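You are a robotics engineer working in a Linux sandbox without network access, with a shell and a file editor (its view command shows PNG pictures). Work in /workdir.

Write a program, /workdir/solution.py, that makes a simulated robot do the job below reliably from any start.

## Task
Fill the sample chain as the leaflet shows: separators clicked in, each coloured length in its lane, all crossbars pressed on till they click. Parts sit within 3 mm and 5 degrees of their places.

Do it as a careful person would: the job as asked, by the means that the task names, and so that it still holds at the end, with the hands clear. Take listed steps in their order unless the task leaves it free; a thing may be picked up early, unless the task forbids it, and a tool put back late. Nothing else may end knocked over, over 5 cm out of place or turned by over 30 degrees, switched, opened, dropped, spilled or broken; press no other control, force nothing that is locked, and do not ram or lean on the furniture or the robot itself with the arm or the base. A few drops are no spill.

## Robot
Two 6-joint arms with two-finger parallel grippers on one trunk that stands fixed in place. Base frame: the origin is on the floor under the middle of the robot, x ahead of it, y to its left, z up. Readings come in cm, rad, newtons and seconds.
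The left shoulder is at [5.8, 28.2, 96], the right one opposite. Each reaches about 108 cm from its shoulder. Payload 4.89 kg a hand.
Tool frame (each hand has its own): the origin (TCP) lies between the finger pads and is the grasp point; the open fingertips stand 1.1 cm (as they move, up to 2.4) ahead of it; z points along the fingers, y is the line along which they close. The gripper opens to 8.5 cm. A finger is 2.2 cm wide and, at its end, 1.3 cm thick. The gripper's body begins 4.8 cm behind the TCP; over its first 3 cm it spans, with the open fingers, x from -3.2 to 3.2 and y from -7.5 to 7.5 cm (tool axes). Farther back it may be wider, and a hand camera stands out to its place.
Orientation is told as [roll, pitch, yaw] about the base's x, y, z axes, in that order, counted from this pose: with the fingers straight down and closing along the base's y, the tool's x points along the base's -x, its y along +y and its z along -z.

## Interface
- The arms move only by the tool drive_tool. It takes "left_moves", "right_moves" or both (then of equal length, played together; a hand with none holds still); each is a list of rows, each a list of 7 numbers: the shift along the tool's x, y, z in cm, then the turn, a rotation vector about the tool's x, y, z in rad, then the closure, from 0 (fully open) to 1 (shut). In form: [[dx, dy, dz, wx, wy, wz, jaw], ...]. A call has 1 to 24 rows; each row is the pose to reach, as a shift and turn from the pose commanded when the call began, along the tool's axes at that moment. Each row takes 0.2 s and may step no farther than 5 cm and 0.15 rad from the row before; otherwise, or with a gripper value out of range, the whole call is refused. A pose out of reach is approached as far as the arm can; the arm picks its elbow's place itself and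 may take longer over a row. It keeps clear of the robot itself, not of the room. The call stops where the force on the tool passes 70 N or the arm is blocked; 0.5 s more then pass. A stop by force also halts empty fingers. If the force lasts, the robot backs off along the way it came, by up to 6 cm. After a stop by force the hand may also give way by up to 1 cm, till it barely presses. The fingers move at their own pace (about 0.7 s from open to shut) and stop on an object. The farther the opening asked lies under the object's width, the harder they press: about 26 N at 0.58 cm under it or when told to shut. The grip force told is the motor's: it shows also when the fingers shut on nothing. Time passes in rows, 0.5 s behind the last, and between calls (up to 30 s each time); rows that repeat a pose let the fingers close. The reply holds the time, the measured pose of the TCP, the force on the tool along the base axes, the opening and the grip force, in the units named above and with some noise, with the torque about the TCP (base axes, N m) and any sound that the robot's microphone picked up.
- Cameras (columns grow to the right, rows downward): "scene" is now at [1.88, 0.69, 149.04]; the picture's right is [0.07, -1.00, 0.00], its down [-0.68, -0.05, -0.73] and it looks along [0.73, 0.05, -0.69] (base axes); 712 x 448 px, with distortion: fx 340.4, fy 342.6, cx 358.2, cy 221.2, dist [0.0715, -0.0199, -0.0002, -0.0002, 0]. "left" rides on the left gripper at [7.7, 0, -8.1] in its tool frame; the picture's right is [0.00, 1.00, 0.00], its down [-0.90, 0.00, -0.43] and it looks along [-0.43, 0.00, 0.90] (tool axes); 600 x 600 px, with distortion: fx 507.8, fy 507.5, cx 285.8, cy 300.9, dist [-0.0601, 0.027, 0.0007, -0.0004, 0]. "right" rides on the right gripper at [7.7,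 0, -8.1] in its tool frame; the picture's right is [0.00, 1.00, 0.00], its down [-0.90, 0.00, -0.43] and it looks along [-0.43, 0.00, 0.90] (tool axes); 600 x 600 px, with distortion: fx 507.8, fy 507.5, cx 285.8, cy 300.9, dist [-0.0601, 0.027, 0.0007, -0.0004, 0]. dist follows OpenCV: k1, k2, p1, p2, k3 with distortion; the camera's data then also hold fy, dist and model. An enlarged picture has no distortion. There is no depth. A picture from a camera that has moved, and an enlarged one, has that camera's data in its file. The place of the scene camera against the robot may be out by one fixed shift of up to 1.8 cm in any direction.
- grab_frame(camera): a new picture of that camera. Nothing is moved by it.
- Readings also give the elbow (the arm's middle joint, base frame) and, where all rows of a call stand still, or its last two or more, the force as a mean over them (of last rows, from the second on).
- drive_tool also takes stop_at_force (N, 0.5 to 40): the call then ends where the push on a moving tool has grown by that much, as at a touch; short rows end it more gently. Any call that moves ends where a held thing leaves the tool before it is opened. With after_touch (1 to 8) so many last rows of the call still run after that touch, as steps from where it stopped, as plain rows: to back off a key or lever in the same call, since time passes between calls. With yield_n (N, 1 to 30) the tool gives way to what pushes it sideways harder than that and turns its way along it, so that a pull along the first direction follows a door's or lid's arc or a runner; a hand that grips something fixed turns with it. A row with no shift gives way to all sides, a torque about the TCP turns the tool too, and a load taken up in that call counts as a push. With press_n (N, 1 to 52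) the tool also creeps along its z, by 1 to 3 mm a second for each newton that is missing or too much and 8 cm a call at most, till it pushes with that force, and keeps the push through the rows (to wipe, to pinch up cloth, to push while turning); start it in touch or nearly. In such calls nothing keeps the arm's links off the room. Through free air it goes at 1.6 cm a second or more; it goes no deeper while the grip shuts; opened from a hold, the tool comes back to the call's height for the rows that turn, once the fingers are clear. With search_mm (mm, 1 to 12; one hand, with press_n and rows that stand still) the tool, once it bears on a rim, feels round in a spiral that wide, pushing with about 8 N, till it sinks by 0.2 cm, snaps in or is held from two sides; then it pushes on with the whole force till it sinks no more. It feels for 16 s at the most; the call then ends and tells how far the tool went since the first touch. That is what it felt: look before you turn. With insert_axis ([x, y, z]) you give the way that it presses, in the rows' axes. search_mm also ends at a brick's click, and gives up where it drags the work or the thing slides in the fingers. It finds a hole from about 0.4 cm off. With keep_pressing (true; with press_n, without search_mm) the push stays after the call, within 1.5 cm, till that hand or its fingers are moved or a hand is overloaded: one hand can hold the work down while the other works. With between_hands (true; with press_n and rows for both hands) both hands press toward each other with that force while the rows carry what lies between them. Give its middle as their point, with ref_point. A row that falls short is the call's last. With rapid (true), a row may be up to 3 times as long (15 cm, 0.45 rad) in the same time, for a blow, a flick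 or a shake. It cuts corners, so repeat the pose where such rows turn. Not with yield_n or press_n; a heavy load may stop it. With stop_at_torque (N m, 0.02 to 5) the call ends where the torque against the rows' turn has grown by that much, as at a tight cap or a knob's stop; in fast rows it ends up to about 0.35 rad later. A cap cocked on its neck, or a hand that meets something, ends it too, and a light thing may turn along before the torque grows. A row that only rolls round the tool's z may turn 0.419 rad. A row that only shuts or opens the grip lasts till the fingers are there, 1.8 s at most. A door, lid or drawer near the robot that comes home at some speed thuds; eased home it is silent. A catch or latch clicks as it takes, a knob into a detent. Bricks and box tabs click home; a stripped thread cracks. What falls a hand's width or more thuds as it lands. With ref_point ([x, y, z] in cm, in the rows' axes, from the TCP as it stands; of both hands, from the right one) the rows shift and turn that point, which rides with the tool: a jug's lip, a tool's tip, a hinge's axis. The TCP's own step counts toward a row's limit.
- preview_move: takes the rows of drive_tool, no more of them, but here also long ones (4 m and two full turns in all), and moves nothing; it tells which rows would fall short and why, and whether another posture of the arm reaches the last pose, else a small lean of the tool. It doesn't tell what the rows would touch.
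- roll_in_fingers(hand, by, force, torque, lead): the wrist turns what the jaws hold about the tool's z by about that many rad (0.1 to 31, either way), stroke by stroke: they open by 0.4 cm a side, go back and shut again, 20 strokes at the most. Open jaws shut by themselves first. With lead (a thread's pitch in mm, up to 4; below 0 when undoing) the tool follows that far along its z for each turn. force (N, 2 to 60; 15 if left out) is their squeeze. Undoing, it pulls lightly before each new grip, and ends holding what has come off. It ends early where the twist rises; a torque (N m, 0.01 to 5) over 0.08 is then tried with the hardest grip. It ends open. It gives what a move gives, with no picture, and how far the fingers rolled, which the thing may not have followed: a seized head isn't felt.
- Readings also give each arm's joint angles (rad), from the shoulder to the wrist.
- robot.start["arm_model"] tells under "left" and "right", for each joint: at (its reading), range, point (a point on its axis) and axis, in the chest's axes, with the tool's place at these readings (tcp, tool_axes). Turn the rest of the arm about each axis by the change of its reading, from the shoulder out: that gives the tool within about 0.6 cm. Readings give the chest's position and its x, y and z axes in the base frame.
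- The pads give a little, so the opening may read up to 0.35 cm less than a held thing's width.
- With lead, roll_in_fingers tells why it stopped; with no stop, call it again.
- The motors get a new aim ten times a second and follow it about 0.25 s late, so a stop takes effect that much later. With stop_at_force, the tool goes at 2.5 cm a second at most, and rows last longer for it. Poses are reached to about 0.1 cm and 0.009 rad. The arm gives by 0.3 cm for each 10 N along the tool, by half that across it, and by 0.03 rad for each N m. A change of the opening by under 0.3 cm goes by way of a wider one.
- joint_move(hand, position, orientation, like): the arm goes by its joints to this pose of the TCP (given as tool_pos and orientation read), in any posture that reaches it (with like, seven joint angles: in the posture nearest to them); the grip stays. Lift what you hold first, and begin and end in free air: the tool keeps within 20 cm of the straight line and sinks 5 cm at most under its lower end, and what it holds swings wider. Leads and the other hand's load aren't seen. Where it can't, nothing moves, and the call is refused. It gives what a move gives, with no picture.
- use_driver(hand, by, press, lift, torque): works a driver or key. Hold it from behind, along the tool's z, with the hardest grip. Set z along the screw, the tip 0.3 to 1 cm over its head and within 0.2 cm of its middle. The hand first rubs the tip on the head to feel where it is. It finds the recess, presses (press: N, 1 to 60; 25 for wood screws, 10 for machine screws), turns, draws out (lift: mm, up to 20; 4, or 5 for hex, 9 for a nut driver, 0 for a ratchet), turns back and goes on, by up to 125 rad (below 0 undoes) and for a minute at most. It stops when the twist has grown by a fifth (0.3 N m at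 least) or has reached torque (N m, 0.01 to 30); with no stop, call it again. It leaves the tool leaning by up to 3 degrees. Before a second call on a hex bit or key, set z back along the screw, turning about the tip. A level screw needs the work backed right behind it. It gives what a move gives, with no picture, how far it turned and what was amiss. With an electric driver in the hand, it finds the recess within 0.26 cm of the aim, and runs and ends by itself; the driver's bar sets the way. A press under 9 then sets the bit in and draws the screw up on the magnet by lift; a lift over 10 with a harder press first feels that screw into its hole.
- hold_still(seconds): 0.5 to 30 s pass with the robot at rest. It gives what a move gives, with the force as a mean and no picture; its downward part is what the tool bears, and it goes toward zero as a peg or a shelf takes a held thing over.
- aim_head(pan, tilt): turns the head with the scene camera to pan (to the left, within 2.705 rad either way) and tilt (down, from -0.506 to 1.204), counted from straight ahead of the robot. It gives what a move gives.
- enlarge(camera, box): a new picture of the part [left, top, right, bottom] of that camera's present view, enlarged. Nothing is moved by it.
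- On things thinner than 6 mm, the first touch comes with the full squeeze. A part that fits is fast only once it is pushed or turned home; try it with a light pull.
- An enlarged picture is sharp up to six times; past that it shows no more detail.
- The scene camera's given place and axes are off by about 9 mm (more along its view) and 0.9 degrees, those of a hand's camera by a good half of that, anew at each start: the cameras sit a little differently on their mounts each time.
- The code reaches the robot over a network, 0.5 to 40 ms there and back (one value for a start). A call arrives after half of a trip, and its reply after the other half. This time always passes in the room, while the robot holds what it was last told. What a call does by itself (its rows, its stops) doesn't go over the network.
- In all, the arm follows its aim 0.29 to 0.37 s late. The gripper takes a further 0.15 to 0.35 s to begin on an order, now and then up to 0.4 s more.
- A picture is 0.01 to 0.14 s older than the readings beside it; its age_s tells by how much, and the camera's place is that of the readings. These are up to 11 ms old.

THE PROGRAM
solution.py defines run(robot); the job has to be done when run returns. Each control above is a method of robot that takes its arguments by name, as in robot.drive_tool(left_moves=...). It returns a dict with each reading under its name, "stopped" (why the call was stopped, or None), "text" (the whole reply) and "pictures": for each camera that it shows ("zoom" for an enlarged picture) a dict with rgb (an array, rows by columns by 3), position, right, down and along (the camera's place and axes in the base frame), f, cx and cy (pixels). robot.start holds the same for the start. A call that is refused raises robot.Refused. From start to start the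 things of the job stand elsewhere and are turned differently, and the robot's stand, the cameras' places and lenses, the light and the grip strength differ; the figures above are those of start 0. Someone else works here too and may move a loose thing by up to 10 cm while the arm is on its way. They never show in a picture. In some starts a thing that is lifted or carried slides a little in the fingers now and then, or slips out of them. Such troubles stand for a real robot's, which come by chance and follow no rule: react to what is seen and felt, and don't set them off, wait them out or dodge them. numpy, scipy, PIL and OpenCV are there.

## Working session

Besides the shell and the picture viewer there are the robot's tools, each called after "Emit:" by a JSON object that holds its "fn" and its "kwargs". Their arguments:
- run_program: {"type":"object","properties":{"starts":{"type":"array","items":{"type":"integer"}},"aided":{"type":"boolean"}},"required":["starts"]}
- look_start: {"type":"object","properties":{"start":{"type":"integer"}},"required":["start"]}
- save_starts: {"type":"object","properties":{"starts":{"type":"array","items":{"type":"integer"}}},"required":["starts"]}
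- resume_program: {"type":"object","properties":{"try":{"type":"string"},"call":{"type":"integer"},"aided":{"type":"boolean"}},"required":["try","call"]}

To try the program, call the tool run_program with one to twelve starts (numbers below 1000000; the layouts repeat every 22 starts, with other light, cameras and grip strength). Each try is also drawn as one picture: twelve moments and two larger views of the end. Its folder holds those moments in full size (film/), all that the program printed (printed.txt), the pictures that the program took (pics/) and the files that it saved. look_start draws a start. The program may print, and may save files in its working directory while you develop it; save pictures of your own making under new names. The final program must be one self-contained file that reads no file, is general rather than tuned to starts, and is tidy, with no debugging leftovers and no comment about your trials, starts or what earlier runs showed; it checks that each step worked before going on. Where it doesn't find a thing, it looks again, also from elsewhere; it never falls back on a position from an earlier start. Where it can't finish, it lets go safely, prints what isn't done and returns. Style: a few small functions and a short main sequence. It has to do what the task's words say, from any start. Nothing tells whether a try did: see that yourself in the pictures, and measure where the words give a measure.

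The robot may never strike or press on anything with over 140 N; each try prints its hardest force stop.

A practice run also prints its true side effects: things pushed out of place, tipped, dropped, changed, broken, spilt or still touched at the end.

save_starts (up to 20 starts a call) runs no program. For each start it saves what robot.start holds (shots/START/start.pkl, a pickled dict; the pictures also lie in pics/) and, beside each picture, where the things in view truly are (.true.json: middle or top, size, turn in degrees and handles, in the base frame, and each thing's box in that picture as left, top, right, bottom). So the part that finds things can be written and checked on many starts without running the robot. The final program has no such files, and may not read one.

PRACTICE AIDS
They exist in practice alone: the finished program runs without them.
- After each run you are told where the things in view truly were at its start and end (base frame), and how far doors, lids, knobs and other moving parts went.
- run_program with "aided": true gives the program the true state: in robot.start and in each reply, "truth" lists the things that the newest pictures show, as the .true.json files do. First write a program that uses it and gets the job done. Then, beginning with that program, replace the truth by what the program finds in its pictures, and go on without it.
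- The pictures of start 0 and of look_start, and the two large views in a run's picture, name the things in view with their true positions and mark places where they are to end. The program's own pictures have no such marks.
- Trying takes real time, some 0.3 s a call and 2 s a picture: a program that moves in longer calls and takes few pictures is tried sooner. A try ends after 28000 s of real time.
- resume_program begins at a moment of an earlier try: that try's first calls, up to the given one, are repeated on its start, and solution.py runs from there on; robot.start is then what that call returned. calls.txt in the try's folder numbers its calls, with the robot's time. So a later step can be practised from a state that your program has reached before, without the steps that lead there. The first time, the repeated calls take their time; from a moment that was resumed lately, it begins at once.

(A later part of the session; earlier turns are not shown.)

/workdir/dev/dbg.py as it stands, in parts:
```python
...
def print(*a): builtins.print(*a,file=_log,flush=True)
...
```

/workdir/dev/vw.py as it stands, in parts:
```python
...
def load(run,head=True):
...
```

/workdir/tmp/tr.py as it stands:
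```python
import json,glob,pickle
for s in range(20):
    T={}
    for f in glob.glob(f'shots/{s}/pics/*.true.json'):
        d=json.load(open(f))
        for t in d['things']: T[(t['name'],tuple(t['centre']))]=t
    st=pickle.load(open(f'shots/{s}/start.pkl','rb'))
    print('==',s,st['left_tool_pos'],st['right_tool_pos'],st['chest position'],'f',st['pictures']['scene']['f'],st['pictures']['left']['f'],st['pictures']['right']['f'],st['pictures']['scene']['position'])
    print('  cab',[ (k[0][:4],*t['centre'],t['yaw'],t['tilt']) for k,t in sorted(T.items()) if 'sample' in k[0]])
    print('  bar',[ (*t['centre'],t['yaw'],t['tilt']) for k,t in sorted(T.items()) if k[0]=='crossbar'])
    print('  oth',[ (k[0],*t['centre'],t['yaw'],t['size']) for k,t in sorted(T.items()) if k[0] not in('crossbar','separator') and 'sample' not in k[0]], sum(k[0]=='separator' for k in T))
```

View /workdir/start0/pics/000_scene.png

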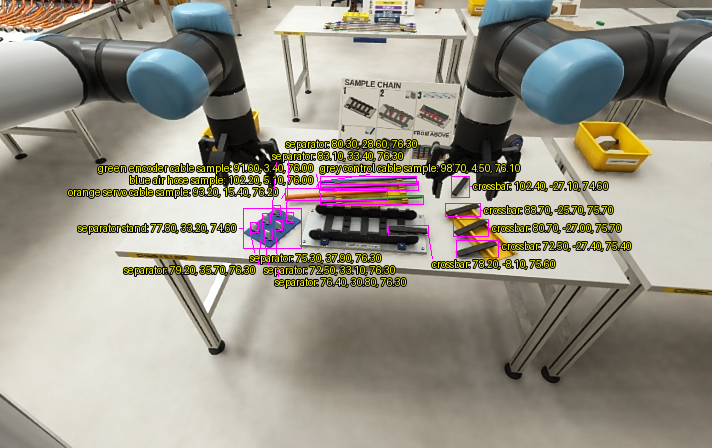

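```bash
cd /workdir && python3 -c "
import json
d=json.load(open('shots/0/pics/000_scene.true.json'))
print(d.keys())
for k,v in d.items():
    if k!='things': print(k,v)
for t in d['things'][:16]: print(t)
"; python3 tmp/tr.py | tail -20; ls runs runs/011_start0 | head -70; cat dev/e9.py
```

```text
dict_keys(['time_s', 'things'])
time_s 0.0
{'name': 'orange servo cable sample', 'centre': [93.2, 15.4, 76.2], 'size': [34.0, 1.6, 1.6], 'yaw': -79.0, 'tilt': 0, 'foot_top_z': [75.4, 77.0], 'box': [285, 188, 387, 200]}
{'name': 'blue air hose sample', 'centre': [102.2, 5.1, 76.0], 'size': [34.0, 1.2, 1.2], 'yaw': -81.0, 'tilt': 0, 'foot_top_z': [75.4, 76.6], 'box': [320, 176, 416, 184]}
{'name': 'grey control cable sample', 'centre': [98.7, 4.5, 76.1], 'size': [34.0, 1.4, 1.4], 'yaw': -81.0, 'tilt': 0, 'foot_top_z': [75.4, 76.8], 'box': [320, 181, 418, 190]}
{'name': 'green encoder cable sample', 'centre': [91.6, 3.4, 76.0], 'size': [34.0, 1.2, 1.2], 'yaw': -81.0, 'tilt': 0, 'foot_top_z': [75.4, 76.6], 'box': [320, 195, 423, 204]}
{'name': 'separator', 'centre': [75.3, 37.9, 76.3], 'size': [2.2, 0.7, 3.2], 'yaw': -120.0, 'tilt': 0, 'foot_top_z': [74.7, 77.9], 'box': [250, 222, 258, 232]}
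{'name': 'separator', 'centre': [72.5, 33.1, 76.3], 'size': [2.2, 0.7, 3.2], 'yaw': -120.0, 'tilt': 0, 'foot_top_z': [74.7, 77.9], 'box': [264, 229, 272, 239]}
{'name': 'separator', 'centre': [79.2, 35.7, 76.3], 'size': [2.2, 0.7, 3.2], 'yaw': -120.0, 'tilt': 0, 'foot_top_z': [74.7, 77.9], 'box': [262, 213, 270, 223]}
{'name': 'separator', 'centre': [76.4, 30.8, 76.3], 'size': [2.2, 0.7, 3.2], 'yaw': -120.0, 'tilt': 0, 'foot_top_z': [74.7, 77.9], 'box': [275, 220, 282, 230]}
{'name': 'separator', 'centre': [83.1, 33.4, 76.3], 'size': [2.2, 0.7, 3.2], 'yaw': -120.0, 'tilt': 0, 'foot_top_z': [74.7, 77.9], 'box': [272, 205, 280, 215]}
{'name': 'separator', 'centre': [80.3, 28.6, 76.3], 'size': [2.2, 0.7, 3.2], 'yaw': -120.0, 'tilt': 0, 'foot_top_z': [74.7, 77.9], 'box': [286, 212, 293, 222]}
{'name': 'crossbar', 'centre': [72.5, -27.4, 75.4], 'size': [2.0, 11.6, 1.3], 'yaw': 19.0, 'tilt': 9, 'foot_top_z': [73.8, 77.0], 'box': [456, 240, 498, 257]}
{'name': 'crossbar', 'centre': [102.4, -27.1, 74.6], 'size': [2.0, 11.6, 1.3], 'yaw': -120.0, 'tilt': 0, 'foot_top_z': [74.0, 75.3], 'box': [451, 176, 469, 197]}
{'name': 'crossbar', 'centre': [80.7, -27.0, 75.7], 'size': [2.0, 11.6, 1.3], 'yaw': 33.0, 'tilt': 0, 'foot_top_z': [75.1, 76.4], 'box': [453, 219, 488, 236]}
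{'name': 'crossbar', 'centre': [78.2, -8.1, 75.6], 'size': [2.0, 11.6, 1.3], 'yaw': -2.0, 'tilt': 0, 'foot_top_z': [75.0, 76.3], 'box': [388, 225, 428, 235]}
{'name': 'crossbar', 'centre': [88.7, -25.7, 75.7], 'size': [2.0, 11.6, 1.3], 'yaw': 27.0, 'tilt': 0, 'foot_top_z': [75.1, 76.4], 'box': [445, 203, 480, 216]}
{'name': 'separator stand', 'centre': [77.8, 33.2, 74.6], 'size': [11.0, 14.0, 1.2], 'yaw': -120.0, 'tilt': 0, 'foot_top_z': [74.0, 75.2], 'box': [243, 208, 301, 248]}
== 15 [53.38, 34.65, 109.92] [54.84, -11.58, 107.63] [0.0, 0.01, 96.0] f 263.1 507.8 507.8 [  1.64   0.67 148.65]
  cab [('blue', 96.7, 7.1, 76.0, -88.0, 0), ('gree', 85.9, 6.8, 76.0, -88.0, 0), ('grey', 101.6, 17.2, 74.7, -91.0, 0), ('oran', 89.5, 6.9, 76.2, -88.0, 0)]
  bar [(64.5, -21.3, 74.6, 39.0, 0), (77.2, -14.8, 75.2, 124.0, 6), (80.0, -25.0, 75.7, 0.0, 0), (85.4, -34.6, 74.9, 3.0, 3), (98.5, -19.8, 74.6, 145.0, 0)]
  oth [('crossbar stand', 80.0, -25.0, 74.9, -90.0, [10.0, 22.4, 1.8])] 6
== 16 [59.02, 35.06, 109.19] [53.11, -17.95, 107.81] [-0.02, -0.0, 96.0] f 304.0 507.8 507.8 [  1.75  -0.51 148.81]
  cab [('blue', 99.5, 3.5, 76.0, -95.0, 0), ('gree', 88.7, 4.5, 76.0, -95.0, 0), ('grey', 95.9, 3.8, 76.1, -95.0, 0), ('oran', 92.3, 4.1, 76.2, -95.0, 0)]
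  bar [(64.2, -35.8, 74.6, 16.0, 0), (64.6, -22.4, 74.6, -148.0, 0), (85.0, -41.6, 74.6, -97.0, 0), (92.7, -28.3, 74.9, -179.0, 66), (98.7, -33.7, 74.6, -20.0, 0)]
  oth [('separator stand', 70.5, 33.2, 74.6, -82.0, [11.0, 14.0, 1.2])] 6
== 17 [62.49, 19.38, 102.53] [57.56, -22.45, 104.28] [-0.03, 0.01, 96.02] f 326.8 507.8 507.8 [  1.84  -0.81 148.99]
  cab [('blue', 99.3, -4.1, 76.0, -97.0, 0), ('gree', 88.5, -2.9, 76.0, -97.0, 0), ('grey', 95.7, -3.7, 76.1, -97.0, 0), ('oran', 75.3, -2.5, 76.4, -84.0, 0)]
  bar [(64.5, -38.9, 74.6, -4.0, 0), (69.4, -38.5, 75.7, 179.0, 0), (78.8, -32.2, 75.7, -154.0, 0), (89.6, -47.6, 74.6, -108.0, 0), (96.0, -37.7, 74.6, -47.0, 0)]
  oth [('separator stand', 86.6, 22.2, 74.6, -90.0, [11.0, 14.0, 1.2])] 6
== 18 [52.63, 27.85, 110.17] [53.58, -16.39, 110.35] [0.02, -0.01, 96.01] f 363.1 507.8 507.8 [  1.81   0.66 148.91]
  cab [('blue', 97.8, 12.7, 76.0, -77.0, 0), ('gree', 87.3, 10.3, 76.0, -77.0, 0), ('grey', 94.3, 11.9, 76.1, -77.0, 0), ('oran', 90.8, 11.1, 76.2, -77.0, 0)]
  bar [(72.4, -13.8, 75.2, 128.0, 6), (79.6, -31.6, 75.1, 101.0, 180), (90.1, -32.0, 75.6, 179.0, 11), (96.0, -11.5, 74.6, 71.0, 0), (99.8, -28.2, 74.9, -119.0, 3)]
  oth [('separator stand', 71.6, 30.7, 74.6, -103.0, [11.0, 14.0, 1.2])] 6
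== 19 [54.02, 30.9, 104.08] [68.44, -20.57, 103.01] [-0.01, 0.0, 95.99] f 298.8 507.8 507.8 [  1.65   0.74 148.68]
  cab [('blue', 97.6, 9.0, 76.0, -90.0, 0), ('gree', 86.8, 9.0, 76.0, -90.0, 0), ('grey', 94.0, 9.0, 76.1, -90.0, 0), ('oran', 90.4, 9.0, 76.2, -90.0, 0)]
  bar [(63.6, -15.7, 74.6, 11.0, 180), (71.7, -29.2, 75.4, 137.0, 12), (74.4, -3.3, 75.6, 3.0, 0), (89.1, -17.3, 75.5, 133.0, 15), (91.3, -34.3, 74.6, 121.0, 0)]
  oth [('crossbar stand', 83.7, -22.6, 74.9, -83.0, [10.0, 22.4, 1.8])] 6
runs:
002_start1
003_start0
004_start2
005_start16
006_start16
006_start2
006_start6
007_start16
008_start16
009_start16
010_start16
011_start0
011_start12
011_start13
011_start14
011_start15
011_start18
011_start19
011_start2
011_start3
011_start4
011_start7
011_start8
012_start16
013_start16
014_start16
015_start16

runs/011_start0:
cal.pkl
calls.txt
film
film.png
log.txt
pics
printed.txt
solution.py
views.pkl
def vantage(arm, target, sight, distance):
    best=None
    now=arm.pose
    for slant in span(0,.9,.15):
      for az in span(0,6.02,.262):
        along=turn(Z*az)@turn(-Y*slant)@-Z
        for roll in span(0,5.76,.524):
            axes=axes_from(along,turn(Z*roll)@Y)@turn(Y*CAMERA_LEAN)
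            if axes[2,2]>-.65: continue
            tool=pose(target-distance*along-axes@CAMERA_AT,axes)
            cost=8*np.linalg.norm(along-sight)+(1+axes[2,2])*3+.2*np.linalg.norm(axes-now[:3,:3])
            if (best is None or cost<best[0]) and tool[2,3]>9.5 and apply(arm.eye.chain,target-distance*along)[0]<104 and arm.reaches(tool): best=cost,tool
        if slant==0: break
def run(robot):
    job=resumed(robot); a=job.left; b=job.right
    a.move(shifted(a.pose,Z*5))
    # outline
    for yaw,jaws in ((np.pi/2,(0,.45,.76,1.)),(0,(.76,))):
        t=pose([-10,14,16],turn(Z*yaw)@FINGERS_DOWN); a.move(t,t)
        if yaw:
            v=b.camera_on(np.array([-10,14,23.]),38,np.pi/2,1.05); b.move(shifted(v,-Y*15),v,v)
        for j in jaws:
            a.jaw=j; a.move(t,t,t); w=b.look(); pickle.dump((w.rgb,w.pose,w.f,w.centre,a.pose,a.reading('grip_width')),open(f'hand_{yaw:.0f}_{j}.pkl','wb'))
    job.park(a); a.jaw=0
    # drag a bar by a fingertip
    T=tr(robot,b); dump(T,'crossbar')
    for c,tl,by,F in (((85.0,-41.6),0,(-6,0,0),3),((98.7,-33.7),.75,(-3,-8,0),3)):
        p=apply(inverse(b.eye.chain),[*c,74+1.3]); p[2]=1.3
        ax=turn(Y*-tl)@FINGERS_DOWN
        if tl: ax=turn(Y*-tl)@turn(Z*np.pi)@turn(Z*np.pi)@FINGERS_DOWN
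        low=ax@[1.1*np.sign(-ax[2,0]) if tl else 0,0,2.42]
        g=pose(p-low,ax); b.jaw=1.; print('reach',b.posture(g))
        b.move(shifted(g,Z*10),shifted(g,Z*1)); b.move(shifted(g,-Z*.5),pace=.2,stop_at_force=F); show(b,'touch')
        n=b.pose; b.move(shifted(n,np.array(by)-Z*.15),pace=.7); show(b,'dragged'); b.move(shifted(b.pose,Z*8)); dump(tr(robot,b,'right'),'crossbar')
    job.park(b)
    # lay separators flat and stand them up again
    T=tr(robot,a); seps=[t for t in T if t[0]=='separator']
    for k,(n,c,yaw,tilt) in enumerate(seps[:3]):
        yaw=np.radians(yaw+90); yaw=(yaw+np.pi/2)%np.pi-np.pi/2
        p=pose([c[0],c[1],2.3],turn(Z*yaw)); g=p@pose([0,0,2.4],FINGERS_DOWN)
        a.jaw=1-3.2/8.5; a.move(shifted(g,Z*10),shifted(g,Z*2.5)); a.move(g,stop_at_force=6); a.jaw=1.; a.move(a.pose,a.pose,a.pose)
        grip=inverse(p)@a.pose; grip[1,3]=0
        q=pose([-8+7*k,47,1.6]); t=q@grip
        a.move(shifted(g,Z*6),shifted(t,Z*7),shifted(t,Z*.7)); a.move(shifted(t,-Z*.3),pace=.1,stop_at_force=1.5); show(a,'stand')
        if k==2: a.move(shifted(a.pose,Z*1.5)@pose(axes=turn(Y*.5)))
        a.jaw=1-3.2/8.5; a.move(a.pose,a.pose); a.move(shifted(t,Z*7)); a.look(); dump(tr(robot,a,'left'),'separator')
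    # cable
    T=tr(robot,a)
    for name,x,r in (('green',4.2,.6),):
        n,c,yaw,tilt=next(t for t in T if name in t[0]); p=pose(c,turn(Z*(np.radians(yaw)%np.pi-np.pi/2)))
        g=p@pose([0,0,2.05],turn(Z*np.pi/2)@FINGERS_DOWN); t=pose([x,0,5.45])@inverse(p)@g
        a.jaw=1-2.2/8.5; a.move(shifted(g,Z*10),shifted(g,Z*2)); a.move(g,stop_at_force=6); a.jaw=1.; a.move(a.pose,a.pose,a.pose)
        a.move(shifted(g,Z*6),shifted(t,Z*2),shifted(t,Z*.5)); a.settle(t); a.jaw=1-2.2/8.5; a.move(a.pose,a.pose); a.move(shifted(t,Z*5)); a.jaw=1.
        for dx,dy in ((-.4,0),(-.3,0),(.3,0),(0,1.),(0,-.5)):
            n,c,yaw,tilt=next(t for t in tr(robot,a,'left') if name in t[0]); print('cable',c,yaw,tilt,'want',dx,dy)
            g=pose([min(c[0],3.8-max(0,2*dx)),0,1.6+2*r+2.42],FINGERS_DOWN)
            a.move(shifted(g,Z*4),shifted(g,Z*.6)); a.move(shifted(g,-Z*.4),pace=.1,stop_at_force=2); show(a,'touch')
            a.move(shifted(a.pose,[2*dx,dy,-.08]),pace=.15); show(a,'moved'); a.move(shifted(a.pose,Z*1),shifted(a.pose,Z*7),pace=1)
        dump(tr(robot,a,'left'),name)
```

```bash
cd /workdir && df -h . | tail -1 && ls runs/011_start0/pics | head -12 && head -c 700 runs/011_start0/pics/$(ls runs/011_start0/pics | grep zoom | grep json | head -1); echo; head -20 runs/011_start0/calls.txt | cut -c1-200; cat runs/011_start13/printed.txt | cut -c1-600 | head -20; grep -h -A3 -B3 LOST runs/011_start1[345]/log.txt | cut -c1-420; ls tmp
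```

```text
/dev/vda        252G  2.7G   79G   4% /
000_left.json
000_left.png
000_right.json
000_right.png
000_scene.json
000_scene.png
005_zoom.json
005_zoom.png
006_zoom.json
006_zoom.png
007_zoom.json
007_zoom.png
{"position": [1.88, 0.01, 149.0], "right": [0.001, -1.0, 0.0], "down": [-0.6882, -0.0007, -0.7255], "along": [0.7255, 0.0007, -0.6882], "f": 352.2, "cx": 357.7, "cy": 221.6, "age_s": 0.086}
1 2.7 s drive_tool
2 6.0 s drive_tool
3 7.1 s aim_head
4 7.1 s enlarge
5 7.2 s enlarge
6 9.4 s enlarge
7 9.5 s enlarge
8 9.5 s enlarge
9 9.6 s enlarge
10 9.6 s grab_frame
11 9.6 s grab_frame
12 12.5 s drive_tool
13 15.0 s drive_tool
14 15.1 s enlarge
15 18.2 s drive_tool
16 18.3 s enlarge
17 21.8 s drive_tool
18 21.9 s enlarge
19 25.9 s drive_tool
20 25.9 s enlarge
   T separ -1.1 28.6 2.3 y-98 t0 | separ -5.5 29.3 2.3 y-98 t0 | separ 4.2 33.5 2.3 y-98 t0 | separ -0.3 34.1 2.3 y-98 t0 | separ -4.7 34.8 2.3 y-98 t0 | separ -0.7 31.4 0.6 y-98 t0
shut t 141.8 l [-4.789 34.75   4.691] z [-0.    -0.002 -1.   ] F [ 0.2 -0.6  0.4] T [-0.02 -0.01 -0.01] w 2.03 g 41.8  
carried t 144.6 l [-0.755 10.433 11.871] z [-0.005  0.005 -1.   ] F [-0.9  1.4  0. ] T [-0.1  -0.04 -0.02] w 0.0 g 33.4  stopped in row 12 (left hand): the held thing left the tool;
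LOST
   T blue  24.6 6.3 2.0 y-83 t0 | cable 19.2 5.8 1.0 y-83 t0 | cross -6.8 -33.8 0.6 y169 t0 | cross 20.5 -31.8 1.7 y169 t0 | cross 8.2 -31.1 1.7 y-8 t0 | cross -5.2 -22.9 0.9 y61 t177 | cross 21.8 -16.7 0.6 y-111 t0 | green 13.8 5.2 2.0 y-83 t0 | grey  21.0 6.0 2.1 y-83 t0 | orang 17.4 5.6 2.2 y-83 t0 | separ -4.9 17.7 2.0 y76 t93 | separ 3.4 27.9 2.3 y-98 t0 | separ -1.1 28.6 2.3 y-98 t0 | separ -5.5 29.3 2.3 y-98 t
   T separ -4.9 17.7 2.0 y76 t93 | separ 3.4 27.9 2.3 y-98 t0 | separ -1.1 28.6 2.3 y-98 t0 | separ -5.5 29.3 2.3 y-98 t0 | separ 4.2 33.5 2.3 y-98 t0 | separ -0.3 34.1 2.3 y-98 t0 | separ -0.7 31.4 0.6 y-98 t0
shut t 152.8 l [-5.519 29.252  4.641] z [-0.001 -0.004 -1.   ] F [-0.2  0.8 -0.9] T [ 0.01  0.04 -0.03] w 2.02 g 41.6  
--
   T separ 4.1 26.8 2.3 y-63 t0 | separ 8.1 28.8 2.3 y-63 t0 | separ 12.1 30.7 2.3 y-63 t0 | separ 5.7 33.8 2.3 y-63 t0 | separ 6.8 31.3 0.6 y-63 t0
shut t 176.9 l [ 4.02  26.784  4.681] z [-0.009  0.001 -1.   ] F [-0.2 -0.5  0.3] T [-0.02  0.04 -0.01] w 1.99 g 42.7  
carried t 179.3 l [ 3.122 12.148 11.901] z [-0.     0.002 -1.   ] F [-0.4  0.6 -0.3] T [-0.07 -0.01  0.02] w 0.0 g 34.7  stopped in row 9 (left hand): the held thing left the tool; 
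LOST
   T blue  22.8 1.8 2.0 y-96 t0 | cable 17.4 2.4 1.0 y-96 t0 | cross -4.2 -44.9 0.6 y115 t180 | cross 21.5 -38.3 0.9 y-133 t66 | cross 6.2 -32.6 1.7 y6 t0 | cross -2.2 -32.0 1.7 y-35 t15 | cross -11.0 -14.6 0.6 y-13 t0 | green 12.1 3.0 2.0 y-96 t0 | grey  19.2 2.2 2.1 y-96 t0 | orang 15.7 2.6 2.2 y-96 t0 | separ 0.0 5.5 2.7 y-90 t0 | separ 8.1 28.8 2.3 y-63 t0 | separ 12.1 30.7 2.3 y-63 t0 | separ 4.5 31.0 0.9 y14 t9
   T separ 0.0 5.5 2.7 y-90 t0 | separ 8.1 28.8 2.3 y-63 t0 | separ 12.1 30.7 2.3 y-63 t0 | separ 4.5 31.0 0.9 y14 t94 | separ 5.7 33.8 2.3 y-63 t0 | separ 9.7 35.7 2.3 y-63 t0 | separ 6.8 31.3 0.6 y-63 t0
shut t 187.7 l [ 5.642 33.727  4.681] z [ 0.001  0.003 -1.   ] F [0.7 0.2 1.5] T [0.   0.02 0.04] w 2.02 g 42.9  
a.py
b.py
ba.pkl
ba_l.pkl
ba_r.pkl
m0.png
m1.png
mm.py
mont.py
o0
o1
reach.py
tr.py
v.png
v0.png
v1.png
v2.png
```

```bash
cd /workdir && cat runs/014_start16/log.txt | cut -c1-330 | tail -32; cat runs/015_start16/log.txt | cut -c1-300 | tail; cat dev/e12.py
```

```text
near t 181.3 l [-3.106 -3.225 18.665] z [-0.001 -0.898 -0.44 ] F [-0.2  0.3 -0.3] T [ 0.02 -0.01 -0.02] w 3.61 g 0.0  
nearer t 182.6 l [-2.97  -7.386 16.805] z [ 0.007 -0.901 -0.434] F [ 0.3  0.4 -0.1] T [-0.01 -0.04 -0.01] w 3.61 g 0.1  
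at t 184.2 l [-2.983 -9.646 15.645] z [-0.002 -0.901 -0.434] F [-0.8 -0.3 -0.2] T [ 0.04 -0.02  0.03] w 3.61 g 0.0  
shut t 188.4 l [-3.023 -9.636 15.665] z [-0.005 -0.9   -0.436] F [-2.7  0.5  0. ] T [-0.03 -0.03  0.16] w 2.02 g 32.2  
time: 188.4
left_tool_pos: [70.59, -9.68, 89.69]
left_orientation: [0.002, -1.12, -1.573]
left_wrist_force: [-2.7, 0.5, 0.0]
left_mean force: [-1.29, 0.11, 0.21]
left_wrist_torque: [-0.03, -0.03, 0.16]
left_grip_width: 2.02
left_grip_force: 32.2
left_joint angles: [0.244, 0.881, 0.0, 1.459, 2.806, 0.508, -1.049]
left_elbow: [37.54, 33.14, 123.08]
right_tool_pos: [70.63, -13.91, 93.6]
right_orientation: [-0.016, 0.969, -1.58]
right_wrist_force: [2.6, -0.7, -1.3]
right_mean force: [1.23, -0.16, -0.39]
right_wrist_torque: [-0.01, -0.11, -0.29]
right_grip_width: 2.02
right_grip_force: 32.3
right_joint angles: [-0.082, 0.56, 0.0, 1.649, 2.077, 0.607, 1.419]
right_elbow: [28.2, -43.1, 131.85]
left joints allow a turn about the tool's z of: [1.92, -4.014]
chest position: [-0.02, -0.0, 96.0]
chest axes: [[1.0, 0.0, 0.0], [0.0, 1.0, 0.0], [0.0, 0.0, 1.0]]
head pan, tilt: [0.0, 0.759]
gone t 191.0 r [ -3.01  -19.005  23.166] z [-0.002  0.825 -0.565] F [-0.7 -0.2 -0.6] T [ 0.   -0.05  0.  ] w 3.55 g 0.0  
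holding t 195.1 l [-3.023 -9.636 15.655] z [-0.003 -0.9   -0.436] F [-0.3 -0.2  0. ] T [ 0.02 -0.03  0.  ] w 2.02 g 31.9  
(np.float64(54.11457342646741), np.float64(-2.876117797046069)) [ 0.434  0.005 -0.901]
over t 200.9 l [-0.623 11.221 10.445] z [ 0.437  0.004 -0.9  ] F [0.7 0.6 0.1] T [-0.01  0.02 -0.03] w 2.02 g 31.7  
[(array([ -0.122, -11.172,   4.5  ]), 90.0, 0), (array([ 18.98 , -28.383,   0.9  ]), -179.0, 66), (array([-0.057,  0.027,  4.4  ]), -90.0, 0), (array([ 0.407, 11.225,  8.7  ]), 90.0, 180), (array([ 0.21 , -5.574,  4.7  ]), -90.0, 4)]
press 0 8 t 212.1 r [  0.037 -11.304   7.516] z [-0.003  0.    -1.   ] F [-2.2 -1.5  9.1] T [-0.03  0.04  0.02] w 0.0 g 21.7 {'stops so far': '2, the hardest at 79 N'} 
[(array([ -0.083, -11.283,   4.4  ]), 90.0, 0)]
press 0 15 t 216.7 r [  0.108 -11.204   7.526] z [ 0.003 -0.002 -1.   ] F [-4.4 -0.9 15.1] T [-0.03  0.16  0.01] w 0.0 g 21.9 {'stops so far': '2, the hardest at 79 N'} 
[(array([ -0.083, -11.283,   4.4  ]), 90.0, 0)]
press 0 30 t 221.4 r [  0.017 -11.253   7.526] z [-0.002 -0.002 -1.   ] F [-8.1 -3.6 29.1] T [-0.08  0.2  -0.01] w 0.0 g 22.2 {'stops so far': '2, the hardest at 79 N'} 
[(array([ -0.083, -11.283,   4.4  ]), 90.0, 0)]
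press 4 20 t 226.2 r [  4.008 -11.148   7.526] z [ 0.002  0.003 -1.   ] F [-5.7 -2.1 18.2] T [-0.08  0.22  0.01] w 0.0 g 21.9 {'stops so far': '2, the hardest at 79 N'} 
[(array([ -0.083, -11.283,   4.4  ]), 90.0, 0)]
press -4 20 t 231.2 r [ -3.912 -11.219   7.516] z [-0.    -0.002 -1.   ] F [-4.8 -1.9 19.3] T [-0.01  0.05 -0.02] w 0.0 g 22.0 {'stops so far': '2, the hardest at 79 N'} 
[(array([ -0.083, -11.283,   4.4  ]), 90.0, 0)]
def run(robot):
    job=resumed(robot); a=job.right; l=job.left
    l.move(shifted(l.pose,Z*8)); job.park(l)
    for link in (-11.2,-5.6):
        for x in (5.4,-5.4):
            c=np.array([x,link,4.8]); t=a.camera_on(c,15,np.pi if x>0 else 0,-.3); 
            t=a.camera_on(c,16,np.pi/2,0.3); a.move(shifted(t,Z*4),t,t); a.look(c+lattice([-2,2],[-2,2],[0]))
    a.jaw=1.
    for link in (-11.2,):
      for x,F in ((0,8),(0,15),(0,30),(4,20),(-4,20)):
        t=pose([x,link,5+2.4],FINGERS_DOWN); a.move(shifted(t,Z*3),shifted(t,Z*.5)); a.drive([a.pose]*10,press_n=F); show(a,f'press {x} {F}'); a.move(shifted(t,Z*3))
        print([t for t in truth(robot,a,'crossbar',a.name) if abs(t[0][1]-link)<2])
```

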